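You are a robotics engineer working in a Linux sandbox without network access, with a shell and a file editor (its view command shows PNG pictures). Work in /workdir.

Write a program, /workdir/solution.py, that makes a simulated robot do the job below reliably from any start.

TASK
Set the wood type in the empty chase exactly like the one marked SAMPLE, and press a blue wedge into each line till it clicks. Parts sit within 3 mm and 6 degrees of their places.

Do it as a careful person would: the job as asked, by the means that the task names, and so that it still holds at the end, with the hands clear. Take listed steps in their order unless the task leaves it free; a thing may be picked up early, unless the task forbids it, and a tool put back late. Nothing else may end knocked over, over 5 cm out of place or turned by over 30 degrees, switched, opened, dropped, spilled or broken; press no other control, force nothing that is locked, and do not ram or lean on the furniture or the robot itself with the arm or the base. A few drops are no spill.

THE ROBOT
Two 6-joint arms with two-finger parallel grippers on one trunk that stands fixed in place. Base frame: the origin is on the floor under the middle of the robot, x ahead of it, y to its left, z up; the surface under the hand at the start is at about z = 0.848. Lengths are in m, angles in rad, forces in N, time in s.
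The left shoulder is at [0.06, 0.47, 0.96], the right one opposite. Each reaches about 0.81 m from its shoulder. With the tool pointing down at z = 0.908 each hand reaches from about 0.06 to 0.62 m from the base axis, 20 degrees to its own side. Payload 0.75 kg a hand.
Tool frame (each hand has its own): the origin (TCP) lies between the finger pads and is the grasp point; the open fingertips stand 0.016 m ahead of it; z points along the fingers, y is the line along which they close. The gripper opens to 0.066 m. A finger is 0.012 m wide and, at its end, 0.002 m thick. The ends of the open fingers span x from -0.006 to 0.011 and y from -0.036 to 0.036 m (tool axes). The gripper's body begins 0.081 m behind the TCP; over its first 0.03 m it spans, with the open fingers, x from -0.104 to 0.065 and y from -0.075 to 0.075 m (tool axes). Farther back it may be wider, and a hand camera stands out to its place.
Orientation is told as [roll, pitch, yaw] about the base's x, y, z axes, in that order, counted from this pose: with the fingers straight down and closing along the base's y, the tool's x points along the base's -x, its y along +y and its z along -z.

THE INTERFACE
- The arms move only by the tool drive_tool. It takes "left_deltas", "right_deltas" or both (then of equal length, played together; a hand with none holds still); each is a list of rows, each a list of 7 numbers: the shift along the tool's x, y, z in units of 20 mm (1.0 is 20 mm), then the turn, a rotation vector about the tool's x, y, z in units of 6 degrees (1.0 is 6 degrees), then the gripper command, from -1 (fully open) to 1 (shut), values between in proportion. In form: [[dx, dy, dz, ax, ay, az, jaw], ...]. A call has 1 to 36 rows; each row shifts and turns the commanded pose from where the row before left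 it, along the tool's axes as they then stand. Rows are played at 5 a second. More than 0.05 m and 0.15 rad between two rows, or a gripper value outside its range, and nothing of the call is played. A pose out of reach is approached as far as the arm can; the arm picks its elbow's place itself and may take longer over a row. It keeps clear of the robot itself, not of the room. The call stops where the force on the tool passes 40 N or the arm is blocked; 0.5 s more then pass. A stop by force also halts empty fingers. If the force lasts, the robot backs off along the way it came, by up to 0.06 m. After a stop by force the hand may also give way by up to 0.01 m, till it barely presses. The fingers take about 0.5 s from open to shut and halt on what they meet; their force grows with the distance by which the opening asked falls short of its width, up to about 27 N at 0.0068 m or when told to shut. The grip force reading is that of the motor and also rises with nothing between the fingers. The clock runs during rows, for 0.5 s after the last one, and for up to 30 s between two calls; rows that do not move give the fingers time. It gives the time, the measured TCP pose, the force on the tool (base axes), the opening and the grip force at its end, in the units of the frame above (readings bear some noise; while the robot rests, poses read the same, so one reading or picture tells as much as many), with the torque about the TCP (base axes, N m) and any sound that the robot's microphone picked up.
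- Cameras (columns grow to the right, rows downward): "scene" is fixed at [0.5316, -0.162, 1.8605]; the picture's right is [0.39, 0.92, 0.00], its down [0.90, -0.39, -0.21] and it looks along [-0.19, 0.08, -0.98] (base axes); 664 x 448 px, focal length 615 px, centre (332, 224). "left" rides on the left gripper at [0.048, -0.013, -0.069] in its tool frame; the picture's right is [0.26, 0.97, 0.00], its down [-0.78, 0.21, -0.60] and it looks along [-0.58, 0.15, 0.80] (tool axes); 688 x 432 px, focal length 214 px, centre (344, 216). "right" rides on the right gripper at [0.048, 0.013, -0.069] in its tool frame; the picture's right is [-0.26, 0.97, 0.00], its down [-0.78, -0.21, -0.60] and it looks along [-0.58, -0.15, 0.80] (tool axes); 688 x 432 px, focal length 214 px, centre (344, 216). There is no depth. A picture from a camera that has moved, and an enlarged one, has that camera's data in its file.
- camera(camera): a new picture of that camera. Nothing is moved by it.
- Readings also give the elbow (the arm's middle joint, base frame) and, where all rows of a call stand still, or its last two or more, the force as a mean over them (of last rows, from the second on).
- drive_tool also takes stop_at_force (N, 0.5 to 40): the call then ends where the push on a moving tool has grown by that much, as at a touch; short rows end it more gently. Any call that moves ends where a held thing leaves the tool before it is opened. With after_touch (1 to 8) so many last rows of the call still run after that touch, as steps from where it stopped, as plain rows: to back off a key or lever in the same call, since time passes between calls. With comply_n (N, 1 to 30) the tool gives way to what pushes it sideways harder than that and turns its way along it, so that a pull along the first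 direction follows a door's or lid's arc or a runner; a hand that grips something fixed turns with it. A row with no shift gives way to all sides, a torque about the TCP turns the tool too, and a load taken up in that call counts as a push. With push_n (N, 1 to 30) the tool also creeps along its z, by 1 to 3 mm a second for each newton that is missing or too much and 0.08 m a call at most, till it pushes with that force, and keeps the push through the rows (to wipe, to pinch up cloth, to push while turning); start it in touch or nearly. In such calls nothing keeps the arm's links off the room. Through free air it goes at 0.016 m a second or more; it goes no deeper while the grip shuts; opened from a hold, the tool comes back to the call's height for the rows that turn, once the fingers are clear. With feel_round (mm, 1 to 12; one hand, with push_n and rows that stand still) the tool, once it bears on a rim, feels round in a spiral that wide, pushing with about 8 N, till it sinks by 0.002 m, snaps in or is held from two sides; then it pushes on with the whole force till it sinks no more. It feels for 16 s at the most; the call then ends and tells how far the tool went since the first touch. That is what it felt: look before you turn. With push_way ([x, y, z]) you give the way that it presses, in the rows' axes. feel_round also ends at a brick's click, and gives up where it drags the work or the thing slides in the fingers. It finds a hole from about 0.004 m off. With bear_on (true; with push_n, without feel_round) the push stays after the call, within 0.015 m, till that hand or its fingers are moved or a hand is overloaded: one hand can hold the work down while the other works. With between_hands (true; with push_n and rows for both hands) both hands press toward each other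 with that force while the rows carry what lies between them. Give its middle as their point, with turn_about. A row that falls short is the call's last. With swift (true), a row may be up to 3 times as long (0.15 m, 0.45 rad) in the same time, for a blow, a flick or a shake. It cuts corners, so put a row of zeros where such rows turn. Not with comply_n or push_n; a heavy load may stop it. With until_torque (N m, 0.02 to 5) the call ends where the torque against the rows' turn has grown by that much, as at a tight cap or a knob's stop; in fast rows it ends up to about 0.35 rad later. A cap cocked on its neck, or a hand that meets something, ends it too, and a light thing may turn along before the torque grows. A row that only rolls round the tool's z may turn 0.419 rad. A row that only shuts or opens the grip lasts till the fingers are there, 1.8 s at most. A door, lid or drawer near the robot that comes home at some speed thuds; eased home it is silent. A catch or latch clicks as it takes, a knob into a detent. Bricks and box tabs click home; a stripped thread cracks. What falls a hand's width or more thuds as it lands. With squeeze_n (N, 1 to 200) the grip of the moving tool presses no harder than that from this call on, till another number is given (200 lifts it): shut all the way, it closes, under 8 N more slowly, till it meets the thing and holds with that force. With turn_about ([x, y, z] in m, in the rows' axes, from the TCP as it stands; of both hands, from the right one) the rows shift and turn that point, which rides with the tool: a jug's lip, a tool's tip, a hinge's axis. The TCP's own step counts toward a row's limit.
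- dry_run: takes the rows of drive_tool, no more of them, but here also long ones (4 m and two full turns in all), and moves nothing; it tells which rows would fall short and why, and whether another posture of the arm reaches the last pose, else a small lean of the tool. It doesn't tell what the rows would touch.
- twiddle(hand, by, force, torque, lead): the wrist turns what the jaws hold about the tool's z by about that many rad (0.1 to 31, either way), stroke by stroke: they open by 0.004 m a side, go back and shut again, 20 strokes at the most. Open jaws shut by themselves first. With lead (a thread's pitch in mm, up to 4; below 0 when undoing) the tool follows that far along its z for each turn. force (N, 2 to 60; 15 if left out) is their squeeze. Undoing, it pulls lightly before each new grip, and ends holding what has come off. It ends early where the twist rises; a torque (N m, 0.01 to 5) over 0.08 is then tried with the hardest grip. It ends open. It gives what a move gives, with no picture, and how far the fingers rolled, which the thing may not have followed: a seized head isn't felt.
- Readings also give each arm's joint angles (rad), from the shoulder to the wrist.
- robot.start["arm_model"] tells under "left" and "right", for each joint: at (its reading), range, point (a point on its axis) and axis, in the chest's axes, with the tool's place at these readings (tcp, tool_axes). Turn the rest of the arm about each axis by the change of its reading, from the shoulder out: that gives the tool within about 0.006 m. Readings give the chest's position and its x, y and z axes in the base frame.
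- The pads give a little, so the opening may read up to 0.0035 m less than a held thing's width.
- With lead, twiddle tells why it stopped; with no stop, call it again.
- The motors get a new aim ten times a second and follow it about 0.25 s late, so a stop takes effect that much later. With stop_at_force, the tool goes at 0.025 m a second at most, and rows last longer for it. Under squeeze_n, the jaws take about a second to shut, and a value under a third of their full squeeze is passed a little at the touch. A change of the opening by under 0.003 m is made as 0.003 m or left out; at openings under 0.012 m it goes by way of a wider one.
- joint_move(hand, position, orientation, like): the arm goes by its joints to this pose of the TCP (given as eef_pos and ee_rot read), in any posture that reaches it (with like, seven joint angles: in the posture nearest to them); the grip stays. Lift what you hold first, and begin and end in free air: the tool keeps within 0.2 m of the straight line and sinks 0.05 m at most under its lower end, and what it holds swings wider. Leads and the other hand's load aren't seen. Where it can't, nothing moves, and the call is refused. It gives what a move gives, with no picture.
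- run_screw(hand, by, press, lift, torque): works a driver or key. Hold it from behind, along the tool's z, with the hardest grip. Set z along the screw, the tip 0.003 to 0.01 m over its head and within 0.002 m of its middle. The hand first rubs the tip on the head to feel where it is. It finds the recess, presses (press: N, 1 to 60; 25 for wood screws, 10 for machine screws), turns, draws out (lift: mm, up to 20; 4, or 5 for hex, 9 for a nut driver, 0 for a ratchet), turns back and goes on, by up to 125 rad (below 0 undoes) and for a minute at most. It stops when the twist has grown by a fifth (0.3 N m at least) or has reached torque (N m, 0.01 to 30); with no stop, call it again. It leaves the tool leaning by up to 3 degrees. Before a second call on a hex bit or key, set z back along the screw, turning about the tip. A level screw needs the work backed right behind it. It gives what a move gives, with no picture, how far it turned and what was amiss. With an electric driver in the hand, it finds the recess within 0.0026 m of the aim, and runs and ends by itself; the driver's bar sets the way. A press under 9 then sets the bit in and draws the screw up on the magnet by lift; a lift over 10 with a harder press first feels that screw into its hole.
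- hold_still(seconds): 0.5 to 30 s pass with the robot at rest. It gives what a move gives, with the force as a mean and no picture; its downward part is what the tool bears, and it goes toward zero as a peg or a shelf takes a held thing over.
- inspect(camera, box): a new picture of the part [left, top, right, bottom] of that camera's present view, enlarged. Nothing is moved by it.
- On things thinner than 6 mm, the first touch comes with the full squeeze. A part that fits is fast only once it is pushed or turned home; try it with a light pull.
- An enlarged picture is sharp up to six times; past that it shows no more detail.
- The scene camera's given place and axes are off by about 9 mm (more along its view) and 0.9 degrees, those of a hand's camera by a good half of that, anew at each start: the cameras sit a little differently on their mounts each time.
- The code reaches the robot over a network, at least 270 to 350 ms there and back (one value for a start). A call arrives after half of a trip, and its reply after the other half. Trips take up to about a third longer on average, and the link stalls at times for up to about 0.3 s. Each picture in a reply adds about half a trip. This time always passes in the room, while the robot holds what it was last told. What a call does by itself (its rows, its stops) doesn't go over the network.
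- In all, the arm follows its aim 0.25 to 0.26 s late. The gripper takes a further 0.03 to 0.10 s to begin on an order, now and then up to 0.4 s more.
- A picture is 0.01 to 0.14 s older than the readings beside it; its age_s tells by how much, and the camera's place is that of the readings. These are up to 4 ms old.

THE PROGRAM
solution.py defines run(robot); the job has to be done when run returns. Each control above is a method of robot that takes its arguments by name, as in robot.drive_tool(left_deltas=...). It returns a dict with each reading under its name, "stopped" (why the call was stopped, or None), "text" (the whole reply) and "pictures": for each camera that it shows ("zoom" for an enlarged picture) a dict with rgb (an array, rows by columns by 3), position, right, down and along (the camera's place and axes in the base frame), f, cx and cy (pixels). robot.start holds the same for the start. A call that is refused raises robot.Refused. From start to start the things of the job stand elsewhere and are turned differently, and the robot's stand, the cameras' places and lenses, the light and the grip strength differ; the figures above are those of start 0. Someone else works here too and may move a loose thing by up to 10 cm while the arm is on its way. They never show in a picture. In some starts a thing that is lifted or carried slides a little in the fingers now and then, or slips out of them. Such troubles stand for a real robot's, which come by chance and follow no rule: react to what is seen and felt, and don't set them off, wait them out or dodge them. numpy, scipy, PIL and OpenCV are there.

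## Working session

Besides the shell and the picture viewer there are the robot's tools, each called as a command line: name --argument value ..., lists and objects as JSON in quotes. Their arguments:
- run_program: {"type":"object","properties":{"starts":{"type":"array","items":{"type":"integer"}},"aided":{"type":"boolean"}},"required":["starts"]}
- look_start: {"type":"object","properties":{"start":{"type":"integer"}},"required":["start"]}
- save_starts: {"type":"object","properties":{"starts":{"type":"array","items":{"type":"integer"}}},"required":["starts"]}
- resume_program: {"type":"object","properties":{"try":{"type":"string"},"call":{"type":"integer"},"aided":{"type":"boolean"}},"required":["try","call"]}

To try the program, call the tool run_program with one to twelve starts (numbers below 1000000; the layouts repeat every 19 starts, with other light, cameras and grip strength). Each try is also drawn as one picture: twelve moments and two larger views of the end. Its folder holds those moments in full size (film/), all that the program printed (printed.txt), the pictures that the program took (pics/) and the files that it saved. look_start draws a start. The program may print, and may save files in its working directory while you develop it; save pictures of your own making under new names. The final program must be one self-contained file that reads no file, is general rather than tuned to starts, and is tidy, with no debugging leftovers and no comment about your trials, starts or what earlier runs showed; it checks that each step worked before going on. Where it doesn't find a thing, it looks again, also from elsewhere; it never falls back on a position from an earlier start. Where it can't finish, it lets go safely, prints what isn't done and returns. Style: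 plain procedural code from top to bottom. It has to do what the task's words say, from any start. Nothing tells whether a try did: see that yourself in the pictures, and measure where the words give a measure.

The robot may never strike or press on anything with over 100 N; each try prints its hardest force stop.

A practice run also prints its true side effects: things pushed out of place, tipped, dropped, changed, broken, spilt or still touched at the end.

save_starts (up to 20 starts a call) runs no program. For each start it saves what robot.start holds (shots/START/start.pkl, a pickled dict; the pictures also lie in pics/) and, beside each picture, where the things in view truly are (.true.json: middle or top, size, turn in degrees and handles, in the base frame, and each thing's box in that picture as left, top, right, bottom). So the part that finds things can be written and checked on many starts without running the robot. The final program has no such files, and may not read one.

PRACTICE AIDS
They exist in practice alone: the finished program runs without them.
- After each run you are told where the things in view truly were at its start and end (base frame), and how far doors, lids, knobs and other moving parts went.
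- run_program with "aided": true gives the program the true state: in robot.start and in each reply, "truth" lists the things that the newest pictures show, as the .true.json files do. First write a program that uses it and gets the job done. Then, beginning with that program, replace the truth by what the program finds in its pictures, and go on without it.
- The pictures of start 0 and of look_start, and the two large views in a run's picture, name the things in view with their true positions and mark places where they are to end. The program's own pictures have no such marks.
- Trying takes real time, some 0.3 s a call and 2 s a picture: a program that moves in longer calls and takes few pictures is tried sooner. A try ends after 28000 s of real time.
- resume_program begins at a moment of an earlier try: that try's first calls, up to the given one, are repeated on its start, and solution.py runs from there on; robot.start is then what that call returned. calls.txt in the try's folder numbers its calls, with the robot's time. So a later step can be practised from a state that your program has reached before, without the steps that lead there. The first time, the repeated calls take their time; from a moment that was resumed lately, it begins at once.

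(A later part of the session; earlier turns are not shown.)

View /workdir/runs/023_start28/film.png

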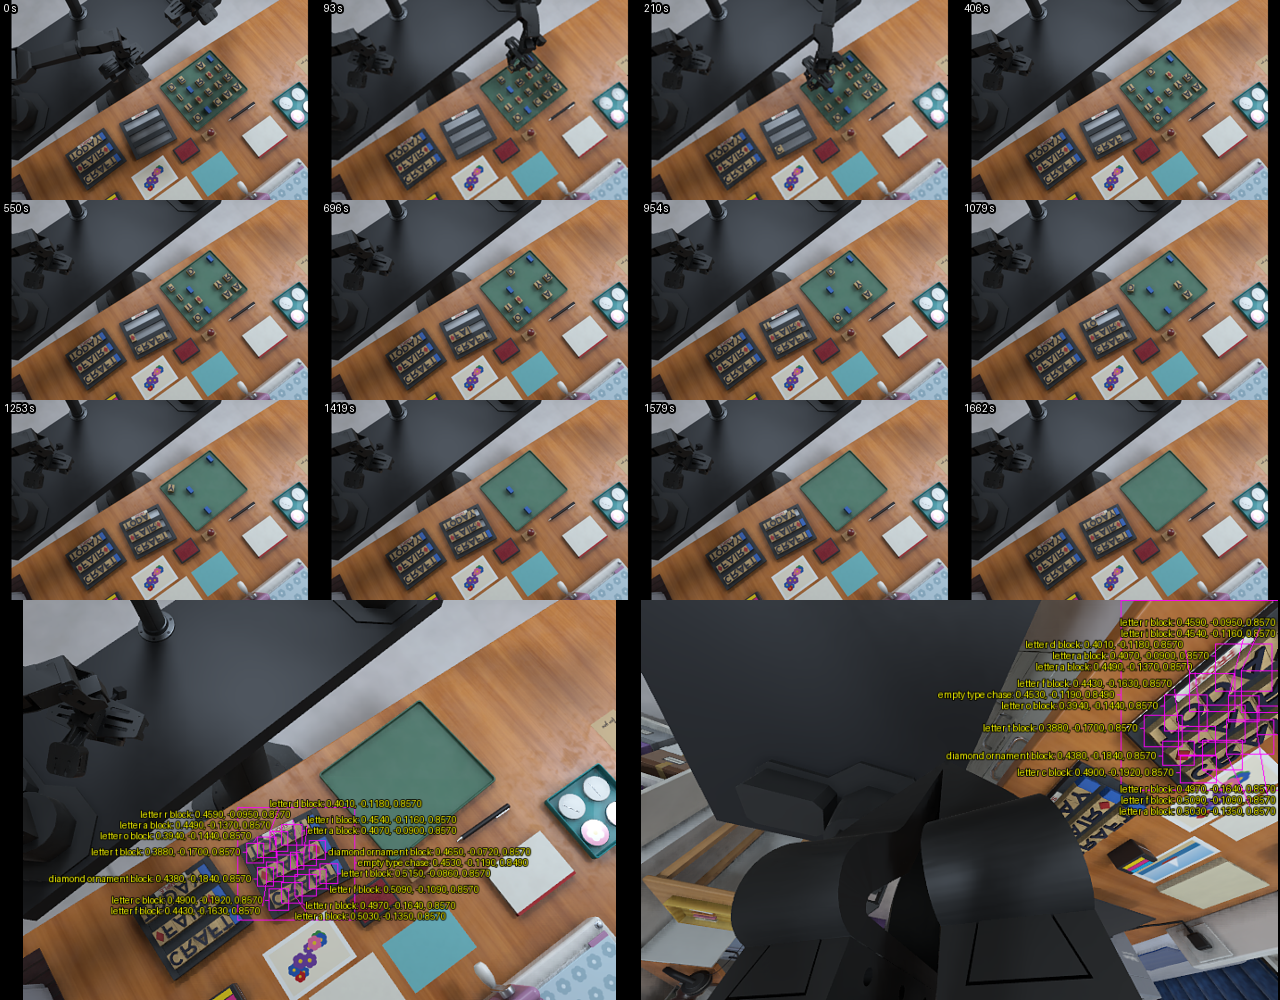

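```bash
cd /workdir && ls && cat build.sh && wc -l src/*.py && cat src/p1_base.py
```

```text
__pycache__
a1.pkl
a1.py
a10.py
a11.py
a12.py
a13.py
a14.py
a15.py
a2.py
a3.py
a4.py
a5.py
a6.py
a7.py
a8.py
a9.py
an.py
build.sh
dev.py
e1.py
e2.py
e3.py
e4.py
e5.py
e6.py
ed.py
fit0.py
grid.py
jobs
kin.py
lib.py
mkx.py
mont.py
mounts.pkl
nt.sh
o1.txt
pd.py
pics
plot.py
rel.py
replay.py
res.sh
runs
seatlog.py
shots
showfit.py
sm.py
solution.py
src
src_v1
src_v2
src_v3
src_v4
start0
t1.py
t10.py
t11.py
t12.py
t13.pkl
t13.py
t14.py
t15.py
t16.py
t17.py
t18.py
t19.py
t2.py
t20.py
t21.py
t22.py
t22_0.pkl
t22_1.pkl
t23.py
t3.py
t4.py
t5.py
t6.py
t7.py
t8.py
t9.py
tail.py
v
wp.py
wrecs.pkl
x.py
x1.py
x_dims.py
xslip.py
#!/bin/bash
cd /workdir; cat src/p*.py $1 tail.py > solution.py; python3 -m py_compile solution.py
  494 src/p1_base.py
  418 src/p2_scene.py
  271 src/p3_arm.py
  184 src/p4_work.py
  276 src/p5_hand.py
 1643 total
"""Copy the SAMPLE forme into the empty chase and lock each line with a wedge.

The scene camera reads the sample and lists the loose parts. The hand cameras measure each
part and the chase from close by. Poses are 4x4 matrices in the base frame. A part's or a
chase's own frame stands under its middle, with x along the line of type and z up.
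"""
from types import SimpleNamespace

import cv2
import numpy as np
from scipy import ndimage
from scipy.spatial.transform import Rotation

SIDE = {"left": 1.0, "right": -1.0}
DOWN = np.diag([-1.0, 1.0, -1.0])
SQUARE = np.array([(-0.5, -0.5, 0), (0.5, -0.5, 0), (0.5, 0.5, 0), (-0.5, 0.5, 0)])
UPPER_ARM = np.array([0.0595, 0.0, 0.3])
FOREARM = 0.3
HAND = 0.1998
JOINT_LIMITS = np.array([(-3.0, -1.75, 0.41, -3.0, 0.1, -3.02), (3.0, 1.2, 3.0, 3.0, 2.17, 3.02)])
FRICTION = np.array([0.003, 0.017, 0.007, 0.003, 0.004, 0.004])
STIFFNESS = np.array([100.0, 135.0, 200.0, 80.0, 80.0, 10.0])
ARM_ERRORS = (0.008, 0.008, 0.008, 0.015, 0.015, 0.015, 0.014, 0.014, 0.012, 0.015,
              0.003, 0.003, 0.003, 0.04, 0.04, 0.04)
FINGERTIP = np.array([0.005, 0.0, 0.0142])
PAD = FINGERTIP - [0.0, 0.0, 0.004]
HAND_CORNERS = np.array([(x, side * y, z) for side in (-1, 1)
                         for x, y, z in ((-0.107, 0.025, -0.095), (0.062, 0.025, -0.057), (0.0, 0.075, -0.081))])

CHASE_SIZE = np.array([0.1791, 0.1626, 0.016])
CHASE_FLOOR = 0.006
LINE_LENGTH = 0.1515
LINE_WIDTH = 0.031
LINES = (0.052, 0.0, -0.052)
BODY = 0.030
BLOCK_HEIGHT = 0.020
RELIEF = 0.003
WEDGE_WIDTH, WEDGE_HEIGHT = 0.016, 0.022
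WEDGE = ((0.0112, 0.0277, 0.0), (WEDGE_WIDTH, BODY, 0.007), (WEDGE_WIDTH, BODY, WEDGE_HEIGHT))
TRAY_FLOOR = 0.004
GRAIN = 0.00025
SLACK = 0.0008
WORK_MIDDLE = (0.45, 0.0)
TABLE_HEIGHT = 0.85
MOST_STEPS = 150
MOST_SETBACKS = 12

WOOD, DARK, RED, BLUE, GREEN = range(5)


def require(condition, trouble):
    """Give up the present step unless the condition holds."""
    if not condition:
        raise RuntimeError(trouble)


# ---------------------------------------------------------------- geometry

def frame(rotation=np.eye(3), position=(0.0, 0.0, 0.0)):
    pose = np.eye(4)
    pose[:3, :3] = rotation
    pose[:3, 3] = position
    return pose


def shift(x, y, z):
    return frame(position=(x, y, z))


def turn(axis, angle):
    i, j = {"x": (1, 2), "y": (2, 0), "z": (0, 1)}[axis]
    pose = np.eye(4)
    pose[i, i] = pose[j, j] = np.cos(angle)
    pose[j, i] = np.sin(angle)
    pose[i, j] = -pose[j, i]
    return pose


def inverse(pose):
    return frame(pose[:3, :3].T, -pose[:3, :3].T @ pose[:3, 3])


def carry(pose, points):
    return np.asarray(points) @ pose[:3, :3].T + pose[:3, 3]


def from_twist(twist):
    return frame(cv2.Rodrigues(np.array(twist[3:6], float))[0], twist[:3])


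def to_twist(pose):
    return np.r_[pose[:3, 3], Rotation.from_matrix(pose[:3, :3]).as_rotvec()]


def unit(vectors):
    return vectors / np.maximum(np.linalg.norm(vectors, axis=-1, keepdims=True), 1e-12)


def ramp(values, low, high):
    return np.clip((values - low) / (high - low), 0.0, 1.0)


def spaced(start, end, step):
    count = max(2, int(round(np.linalg.norm(np.subtract(end, start)) / step)))
    return np.linspace(start, end, 2 * count + 1)[1::2]


def yaw_of(pose):
    return np.arctan2(pose[1, 0], pose[0, 0])


def distance(a, b):
    return np.linalg.norm(a[:3, 3] - b[:3, 3])


def spread_of(*sigmas):
    return np.diag(np.square(sigmas))


def spread_about(pivot, *sigmas):
    """The covariance of a pose that is uncertain by sigmas along and about the axes of a pivot fixed to it."""
    slopes = np.array([to_twist(pivot @ from_twist(nudge) @ inverse(pivot)) for nudge in 1e-5 * np.eye(6)]).T / 1e-5
    return slopes @ spread_of(*sigmas) @ slopes.T


def shoulder(hand):
    return np.array([0.06, 0.47 * SIDE[hand], 0.96])


def forward(hand, q):
    return (shift(*shoulder(hand)) @ turn("z", q[0]) @ turn("y", q[1]) @ shift(*UPPER_ARM)
            @ turn("y", q[2]) @ shift(0, 0, FOREARM)
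            @ turn("z", q[3]) @ turn("y", q[4]) @ turn("z", q[5]) @ shift(0, 0, HAND))


def joints_for(hand, tools):
    """Joint angles for one tool pose or a stack of them. Beyond its reach the arm points toward the pose."""
    x, y, z = np.moveaxis(tools[..., :3, 3] - HAND * tools[..., :3, 2] - shoulder(hand), -1, 0)
    upper, crank = np.linalg.norm(UPPER_ARM), np.arctan2(UPPER_ARM[0], UPPER_ARM[2])
    bend = np.arccos(np.clip((x * x + y * y + z * z - upper ** 2 - FOREARM ** 2) / (2 * upper * FOREARM), -1, 0.972))
    waist = np.arctan2(y, x)
    pitch = np.arctan2(np.hypot(x, y), z) - np.arctan2(FOREARM * np.sin(bend), upper + FOREARM * np.cos(bend)) + bend
    ahead = np.stack([np.cos(waist) * np.sin(pitch), np.sin(waist) * np.sin(pitch), np.cos(pitch)], axis=-1)
    aside = np.stack([-np.sin(waist), np.cos(waist), np.zeros_like(waist)], axis=-1)
    rest = np.stack([np.cross(aside, ahead), aside, ahead], axis=-2) @ tools[..., :3, :3]
    return np.stack([waist, pitch - bend - crank, bend + crank, np.arctan2(rest[..., 1, 2], rest[..., 0, 2]),
                     np.arccos(np.clip(rest[..., 2, 2], -1, 1)), np.arctan2(rest[..., 2, 1], -rest[..., 2, 0])], axis=-1)


# ---------------------------------------------------------------- models of the things

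def edge_rows(start, end, first, second, step):
    """Samples of an edge: place, direction and the normals of the two faces that meet there."""
    way = unit(np.subtract(end, start))
    return [(point, way, first, second) for point in spaced(start, end, step)]


def solid(levels, colour, step):
    """A convex body through level rectangles, each given by width, depth and height, from the foot up."""
    rings = [SQUARE * [width, depth, 0] + [0, 0, height] for width, depth, height in levels]
    faces = [rings[0][::-1], rings[-1]]
    faces += [(low[k - 1], low[k], high[k], high[k - 1]) for low, high in zip(rings, rings[1:]) for k in range(4)]
    borders, skin = {}, []
    for a, b, c, d in faces:
        normal = unit(np.cross(b - a, c - b))
        borders.update({(tuple(start), tuple(end)): normal for start, end in ((a, b), (b, c), (c, d), (d, a))})
        skin += [(point, normal) for ends in zip(spaced(a, d, step), spaced(b, c, step)) for point in spaced(*ends, step)]
    edges = [row for start, end in borders if start < end
             for row in edge_rows(start, end, borders[start, end], borders[end, start], step)]
    corners = np.vstack(rings)
    size = np.ptp(corners, axis=0)
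    model = SimpleNamespace(edges=np.array(edges), skin=np.array(skin), paint=np.full(len(skin), colour),
                            colour=colour, size=size, middle=size * [0, 0, 0.5], step=step, marks=np.zeros((0, 3)),
                            corners=corners, symmetric=True, glyph=None)
    model.kind = model.faceless = model
    return model


def box(width, depth, height, colour, step):
    return solid([(width, depth, 0), (width, depth, height)], colour, step)


def under_glyph(model, points):
    cells = np.clip((points[:, :2] + model.size[:2] / 2) / GRAIN, 0, np.array(model.glyph.mask.shape) - 1).astype(int)
    return model.glyph.mask[cells[:, 0], cells[:, 1]]


def block_model(glyph, width):
    """A block with its raised glyph. Its faceless twin stands for it while it lies toppled."""
    model = box(width, BODY, BLOCK_HEIGHT, WOOD, 0.0015)
    model.glyph, model.symmetric = glyph, np.abs(glyph.shape - np.rot90(glyph.shape, 2)).mean() < 0.1
    inked = under_glyph(model, model.skin[:, 0]) & (model.skin[:, 1, 2] > 0.5)
    rim = model.skin[inked, 0] + [0, 0, RELIEF / 2]
    walls = [(point + way * model.step / 2, way) for way in np.array([(1, 0, 0), (0, 1, 0), (-1, 0, 0), (0, -1, 0)])
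             for point in rim[~under_glyph(model, rim + way * model.step)]]
    model.paint[inked] = glyph.colour
    model.skin[inked, 0, 2] += RELIEF
    model.skin, model.paint = np.vstack([model.skin, walls]), np.r_[model.paint, np.full(len(walls), glyph.colour)]
    sides = model.skin[:, 1, 2] < 0.5
    model.faceless = SimpleNamespace(**dict(vars(model), skin=model.skin[sides], paint=model.paint[sides]))
    return model


def chase_model():
    """The dark frame with the rims and floors of its three lines and its white label."""
    model = box(*CHASE_SIZE, DARK, 0.004)
    top, up = CHASE_SIZE[2], np.array([0.0, 0.0, 1.0])
    label_middle, label_size = np.array([0, -0.0743, top]), np.array([0.0702, 0.0117, 1])
    edges = []
    for y in LINES:
        rim = SQUARE * [LINE_LENGTH, LINE_WIDTH, 0] + [0, y, top]
        for start, end in zip(rim, np.roll(rim, -1, axis=0)):
            inward, depth = unit(np.cross(up, end - start)), up * (top - CHASE_FLOOR)
            edges += edge_rows(start, end, up, inward, model.step)
            edges += edge_rows(start - depth, end - depth, inward, inward, 2 * model.step)
    label = SQUARE * label_size + label_middle
    for start, end in zip(label, np.roll(label, -1, axis=0)):
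        edges += edge_rows(start, end, up, up, model.step)
    model.edges = np.vstack([model.edges, edges])
    points = model.skin[:, 0]
    on_label = np.all(np.abs(points - label_middle) < label_size / 2, axis=1) & (points[:, 2] == top)
    in_line = (np.abs(points[:, 0]) < LINE_LENGTH / 2) & (np.abs(points[:, 1:2] - LINES).min(axis=1) < LINE_WIDTH / 2)
    model.marks = points[on_label]
    ys = np.sort(np.r_[np.add.outer(LINES, [-LINE_WIDTH / 2, LINE_WIDTH / 2]).ravel(), -CHASE_SIZE[1] / 2, CHASE_SIZE[1] / 2])
    end = box((CHASE_SIZE[0] - LINE_LENGTH) / 2, *CHASE_SIZE[1:], DARK, 0.1)
    model.bars = ([(box(CHASE_SIZE[0], b - a, top, DARK, 0.1), shift(0, (a + b) / 2, 0)) for a, b in ys.reshape(-1, 2)]
                  + [(end, shift(side * (CHASE_SIZE[0] + LINE_LENGTH) / 4, 0, 0)) for side in (-1, 1)]
                  + [(box(*CHASE_SIZE[:2], CHASE_FLOOR, DARK, 0.1), frame())])
    model.skin, model.paint = model.skin[~on_label & ~in_line], model.paint[~on_label & ~in_line]
    return model


def finger_model(opening):
    """The outline of the two fingertips as the hand's own camera sees it, in the tool frame."""
    outline = np.array([(-0.0089, 0.0025, -0.011), (0.0, 0.0, 0.0142), (0.010, 0.0, 0.0142),
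                        (0.010, 0.0017, 0.0142), (0.015, 0.0130, -0.011)])
    edges = []
    for side in (-1, 1):
        points = (outline + [0, opening / 2, 0]) * [1, side, 1]
        for start, end in zip(points, points[1:]):
            edges += [(point, side * unit(end - start)) for point in spaced(start, end, 0.001)]
    return np.array(edges)


def clearance(points, things):
    """How far points lie outside the nearest of the things, each taken as a box."""
    room = np.full(points.shape[:-1], 1.0)
    for model, pose in things:
        room = np.minimum(room, (np.abs(carry(inverse(pose), points) - model.middle) - model.size / 2).max(axis=-1))
    return room


def middle_of(model, pose):
    return carry(pose, model.middle)


def near(point, things, reach):
    return [thing for thing in things if clearance(point, [thing]) < reach]


def probes(model, eye):
    """Points seen from the eye, the colour to look for at each and whether it should be there."""
    to_eye = unit(eye - model.skin[:, 0])
    share, paint = np.sum(to_eye * model.skin[:, 1], axis=1), model.paint.copy()
    seen = share > 1e-3
    if model.glyph:
        over = model.skin[:, 0, 2:] - BLOCK_HEIGHT
        passing = model.skin[:, 0] + to_eye * over / np.maximum(-to_eye[:, 2:], 1e-6)
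        seen &= (over[:, 0] < 1e-6) | np.any(np.abs(passing[:, :2]) > model.size[:2] / 2, axis=1)
        face = np.flatnonzero(seen & (model.skin[:, 1, 2] > 0.5))
        for rise in (RELIEF / 2, RELIEF):
            paint[face[under_glyph(model, model.skin[face, 0] + rise * to_eye[face] / share[face, None])]] = model.glyph.colour
    place, _, first, second = model.edges.transpose(1, 0, 2)
    outer = np.sum((eye - place) * first, axis=1) * np.sum((eye - place) * second, axis=1) < 0
    outer &= np.any(np.abs(place[:, :2]) > model.size[:2] / 2 - 0.005, axis=1)
    beside = [(place + k * model.step * unit(first + second))[outer] for k in (1, 2)]
    beside = np.vstack(beside + [model.marks])
    count = len(beside)
    return (np.vstack([model.skin[seen, 0], beside]), np.r_[paint[seen], np.full(count, model.colour)],
            np.r_[share[seen], -np.ones(count)])


# ---------------------------------------------------------------- pictures

def colour_maps(rgb):
    """How much each pixel looks like wood, dark grey, red, blue and green, from 0 to 1."""
    smooth = cv2.GaussianBlur(rgb.astype(np.float32) / 255, (0, 0), 0.7)
    hue, sat, value = cv2.split(cv2.cvtColor(smooth, cv2.COLOR_RGB2HSV))
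    warm = (hue > 15) & (hue < 55) & (sat > 0.3) & (value > 0.3)
    tint = hue - 14 * (sat - 0.6)
    table_tint = float(np.median(np.r_[tint[warm & (tint < 31) & (sat > 0.55)], np.full(2000, 25.5)]))
    value /= np.percentile(np.r_[value[warm], np.full(200, 0.6)], 75)
    green = ramp(sat, 0.12, 0.22) * ramp(np.abs(hue - 135), 50, 35)
    vivid = sat + 0.2 * ramp(value, 0.6, 0.9) + 0.22 * ramp(hue, 224, 204)
    return cv2.merge([
        ramp(tint - table_tint, 2.5, 6.5) * ramp(hue, 80, 60) * ramp(sat, 0.15, 0.28) * ramp(value, 0.12, 0.2),
        ramp(value, 0.8, 0.6) * ramp(sat * value, 0.22, 0.14) * (1 - green),
        ramp(np.abs(hue - 180), 161, 168) * ramp(sat, 0.3, 0.45),
        ramp(np.abs(hue - 211), 29, 21) * ramp(vivid, 0.48, 0.58) * ramp(value, 0.08, 0.15),
        green])


def view_of(picture):
    axes = Rotation.from_matrix(np.column_stack([picture["right"], picture["down"], picture["along"]]))
    rgb = np.asarray(picture["rgb"])
    return SimpleNamespace(rgb=rgb, maps=colour_maps(rgb), f=picture["f"],
                           tones=cv2.GaussianBlur(np.sqrt(rgb.astype(np.float32) + 20), (0, 0), 0.7),
                           centre=np.array([picture["cx"], picture["cy"]]) - 0.5,
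                           pose=frame(axes.as_matrix(), picture["position"]), tool=None, opening=None)


def project(view, points):
    local = (np.asarray(points) - view.pose[:3, 3]) @ view.pose[:3, :3]
    return local[..., :2] / np.maximum(local[..., 2:], 1e-3) * view.f + view.centre


def sample(image, pixels):
    """The image at pixels laid out as rows by columns by 2."""
    grid = pixels.astype(np.float32)
    layers = [cv2.remap(layer, grid, None, cv2.INTER_LINEAR, borderMode=cv2.BORDER_REPLICATE)
              for layer in cv2.split(image)]
    return np.stack(layers, axis=-1)


def in_picture(view, pixels):
    return np.all((pixels > 2) & (pixels < np.array(view.rgb.shape[1::-1]) - 3), axis=-1)


def top_view(view, pose, half_x, half_y, step):
    """The colour maps on a grid in the x-y plane of a pose, indexed [x, y], and the grid itself."""
    xs, ys = (np.arange(-round(half / step), round(half / step) + 1) * step for half in (half_x, half_y))
    grid = np.stack(np.meshgrid(xs, ys, [0.0], indexing="ij"), axis=-1)[:, :, 0]
    pixels = project(view, carry(pose, grid))
    return sample(view.maps, pixels) * in_picture(view, pixels)[..., None], grid


def in_sight(view, points, screens):
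    """Which points are in the picture and hidden neither by the fingers nor by the screens."""
    eye = view.pose[:3, 3]
    clear = in_picture(view, project(view, points))
    for model, pose in screens:
        start = carry(inverse(pose), eye)
        rays = carry(inverse(pose), points) - start + 1e-9
        bounds = np.array([model.corners.min(axis=0) - 0.003, model.corners.max(axis=0) + 0.003])
        cuts = (bounds[:, None] - start) / rays
        clear &= cuts.min(axis=0).max(axis=1) > np.minimum(cuts.max(axis=0).min(axis=1), 1)
    if view.tool is not None:
        start = carry(inverse(view.tool), eye)
        rays = carry(inverse(view.tool), points) - start
        along = np.clip((np.linspace(-0.05, 0.016, 23)[:, None] - start[2]) / np.maximum(rays[:, 2], 1e-6), 0, 1)
        x, y, z = np.moveaxis(start + along[..., None] * rays, -1, 0)
        back, out = 0.0165 - z, np.abs(y) - view.opening / 2
        clear &= ~np.any((back > 0) & (out > 0.001) & (out < 0.003 + 0.45 * back) & (x > -0.001 - 0.22 * back)
                         & (x < 0.011 + 0.25 * back + 0.008 * (back > 0.055)), axis=0)
    return clear


# ---------------------------------------------------------------- fitting models to pictures

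def probes_in_view(view, things, screens):
    found = []
    for model, pose in things:
        points, paint, weight = probes(model, carry(inverse(pose), view.pose[:3, 3]))
        found.append((carry(pose, points), paint, weight))
    points, paint, weight = (np.concatenate(column) for column in zip(*found))
    clear = in_sight(view, points, screens)
    return points[clear], paint[clear], weight[clear]


def colours_at(maps, columns, rows, paint):
    height, width, layers = maps.shape
    cells = np.clip(rows + 0.5, 0, height - 1).astype(np.int32) * width + np.clip(columns + 0.5, 0, width - 1).astype(np.int32)
    return maps.take(cells * layers + paint)


def likeness(view, model, pose, screens=(), slack=0.0):
    """The share of a model's colours that the picture shows at this pose, or within slack of it."""
    points, paint, weight = probes_in_view(view, [(model, pose)], screens)
    if len(points) < 40:
        return 0.0
    ring = slack * view.f / distance(view.pose, pose) * np.r_[0, np.exp(2j * np.pi * np.arange(6) / 6)][:, None]
    columns, rows = project(view, points).T
    shown = (colours_at(view.maps, columns + ring.real, rows + ring.imag, paint) - 0.5) * weight
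    return 0.5 + shown.max(axis=0).sum() / np.abs(weight).sum()


def unevenness(view, model, pose, screens):
    """How unevenly the picture is shaded within the faces of a plain part, from 0 to 1."""
    points, normals = model.skin.transpose(1, 0, 2)
    facing = np.sum(unit(carry(inverse(pose), view.pose[:3, 3]) - points) * normals, axis=1)
    weight = facing * (facing > 0.15) * in_sight(view, carry(pose, points), screens) + 1e-9
    tones = sample(view.tones, project(view, carry(pose, points))[None])[0]
    face = np.unique(normals @ [1, 2, 4], return_inverse=True)[1]
    means = np.array([np.bincount(face, weight * tone) / np.bincount(face, weight) for tone in tones.T]).T
    return np.tanh(np.average(np.linalg.norm(tones - means[face], axis=1), weights=weight))


def fit_colours(view, pose, doubt, things, screens=()):
    """Search, within the covariance doubt, for the pose at which the things' colours fit best."""
    points, paint, weight = probes_in_view(view, things, screens)
    if len(points) < 40:
        return pose
    dice = np.random.default_rng(0)
    chosen = dice.permutation(len(points))[:min(350 * len(things), 700)]
    points = np.c_[carry(inverse(pose), points[chosen]), np.ones(len(chosen))].T.astype(np.float32)
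    paint, weight = paint[chosen], (weight[chosen] / np.abs(weight[chosen]).sum()).astype(np.float32)
    root = np.linalg.cholesky(doubt)
    camera = np.c_[np.eye(3, 2) * view.f, [*view.centre, 1]] @ (inverse(view.pose) @ pose)[:3]
    blur = np.sqrt(np.trace(doubt[:3, :3]) / 3) * view.f / max(camera[2, 3], 0.05)
    best, spread = np.zeros((1, 6)), 1.5
    while spread * blur > 1.0 or spread > 0.5:
        size = 2 * int(min(0.4 * spread * blur, 8)) + 1
        maps = cv2.blur(view.maps, (size, size)) if size > 1 else view.maps
        count = 1500 if spread * blur > 20 else 400
        tries = np.vstack([best, best[dice.integers(len(best), size=count)] + dice.normal(0, spread, (count, 6))])
        twists = tries @ root.T
        moves = np.tile(np.eye(4), (len(tries), 1, 1))
        moves[:, :3, :3], moves[:, :3, 3] = Rotation.from_rotvec(twists[:, 3:]).as_matrix(), twists[:, :3]
        columns, rows, depth = (camera @ moves).astype(np.float32).transpose(1, 0, 2) @ points
        depth = np.maximum(depth, 1e-3)
        score = colours_at(maps, columns / depth, rows / depth, paint) @ weight - 0.002 * np.sum(tries ** 2, axis=1)
        best, spread = tries[np.argsort(-score)[:12]], spread * 0.6
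    return pose @ from_twist(root @ best[0])


def find_edges(view, points, ways, reach, colour=None):
    """The nearest clear edge across each model edge: its pixel, the normal and whether there is one."""
    pixels = project(view, points)
    along = unit(project(view, points + 1e-4 * ways) - pixels)
    across = along[:, ::-1] * [-1, 1]
    offsets = np.arange(-reach - 1, reach + 1.01, 0.5)
    line = pixels[:, None] + offsets[:, None] * across[:, None]
    profile = sample(view.tones, np.concatenate([line + k * along[:, None] for k in (-1.5, 0, 1.5)]))
    profile = profile.reshape(3, len(points), -1, 3).mean(axis=0)
    slope = np.linalg.norm(profile[:, 2:] - profile[:, :-2], axis=2)
    before, here, after = slope[:, :-2], slope[:, 1:-1], slope[:, 2:]
    score = np.minimum(here, 0.8) * (here >= np.maximum(before, after)) * np.exp(-(offsets[2:-2] / reach) ** 2)
    if colour is not None:
        shade = np.ascontiguousarray(view.maps[..., colour])
        score *= 0.15 + 0.85 * sample(shade, line[:, 2:-2] + 2 * across[:, None])[..., 0]
    pick = np.arange(len(points)), score.argmax(axis=1)
    fine = 0.25 * (before[pick] - after[pick]) / np.minimum(before[pick] - 2 * here[pick] + after[pick], -1e-6)
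    return pixels + (offsets[2:-2][pick[1]] + fine)[:, None] * across, across, score[pick] > 0.12


def edges_in_view(view, model, pose, screens):
    """The model's visible edges, directed so that the body lies on the positive side of an outline."""
    place, way, first, second = model.edges.transpose(1, 0, 2)
    to_eye = unit(carry(inverse(pose), view.pose[:3, 3]) - place)
    facing = np.sort([np.sum(to_eye * first, axis=1), np.sum(to_eye * second, axis=1)], axis=0)
    shown = ((facing[0] * facing[1] < 0) | (facing[0] > 0.12)) & (np.abs(np.sum(to_eye * way, axis=1)) < 0.93)
    shown &= in_sight(view, carry(pose, place), screens)
    outward = np.sum(np.cross(to_eye, way) * (first + second), axis=1, keepdims=True)
    return place[shown], (way * np.where(outward < 0, -1, 1))[shown]


def robust_step(gaps, found, reach, stiffness, offset):
    """The twist that closes the gaps (as they are, then with each axis nudged), and the share closed."""
    slopes, step = (gaps[1:] - gaps[0]) / 1e-5, np.zeros(6)
    for _ in range(6):
        weighted = slopes * found / (1 + ((gaps[0] + step @ slopes) * 4 / reach) ** 2)
        step = -np.linalg.solve(weighted @ slopes.T + stiffness, weighted @ gaps[0] + stiffness @ offset)
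    return step, np.mean(found & (np.abs(gaps[0] + step @ slopes) < 1.3))


def fit_edges(view, model, pose, expected, doubt, screens, reaches):
    """Draw a pose onto the picture's edges; also gives the share of the edges that were found."""
    stiffness = np.linalg.inv(doubt)
    share = 0.0
    for reach in reaches:
        points, ways = edges_in_view(view, model, pose, screens)
        if len(points) < 20:
            return pose, 0.0
        pixels, across, found = find_edges(view, carry(pose, points), ways @ pose[:3, :3].T, reach,
                                           None if model.colour == DARK else model.colour)
        gaps = np.array([np.sum((project(view, carry(pose @ from_twist(nudge), points)) - pixels) * across, axis=1)
                         for nudge in np.vstack([np.zeros(6), 1e-5 * np.eye(6)])])
        step, share = robust_step(gaps, found, reach, stiffness, to_twist(inverse(expected) @ pose))
        pose = pose @ from_twist(step)
    return pose, share


def locate(view, model, starts, doubt, screens=(), reaches=(11, 7, 5, 3, 2, 2)):
    """The best edge fit from several starting poses, the first being the expected one.

    Gives the pose and how well, from 0 to 1, the picture shows its edges and colours.
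    """
    fits = []
    for start in starts:
        pose, share = fit_edges(view, model, start, starts[0], doubt, screens, reaches)
        fits.append((pose, (share + 2 * likeness(view, model, pose, screens)) / 3))
    return max(fits, key=lambda fit: fit[1])
```

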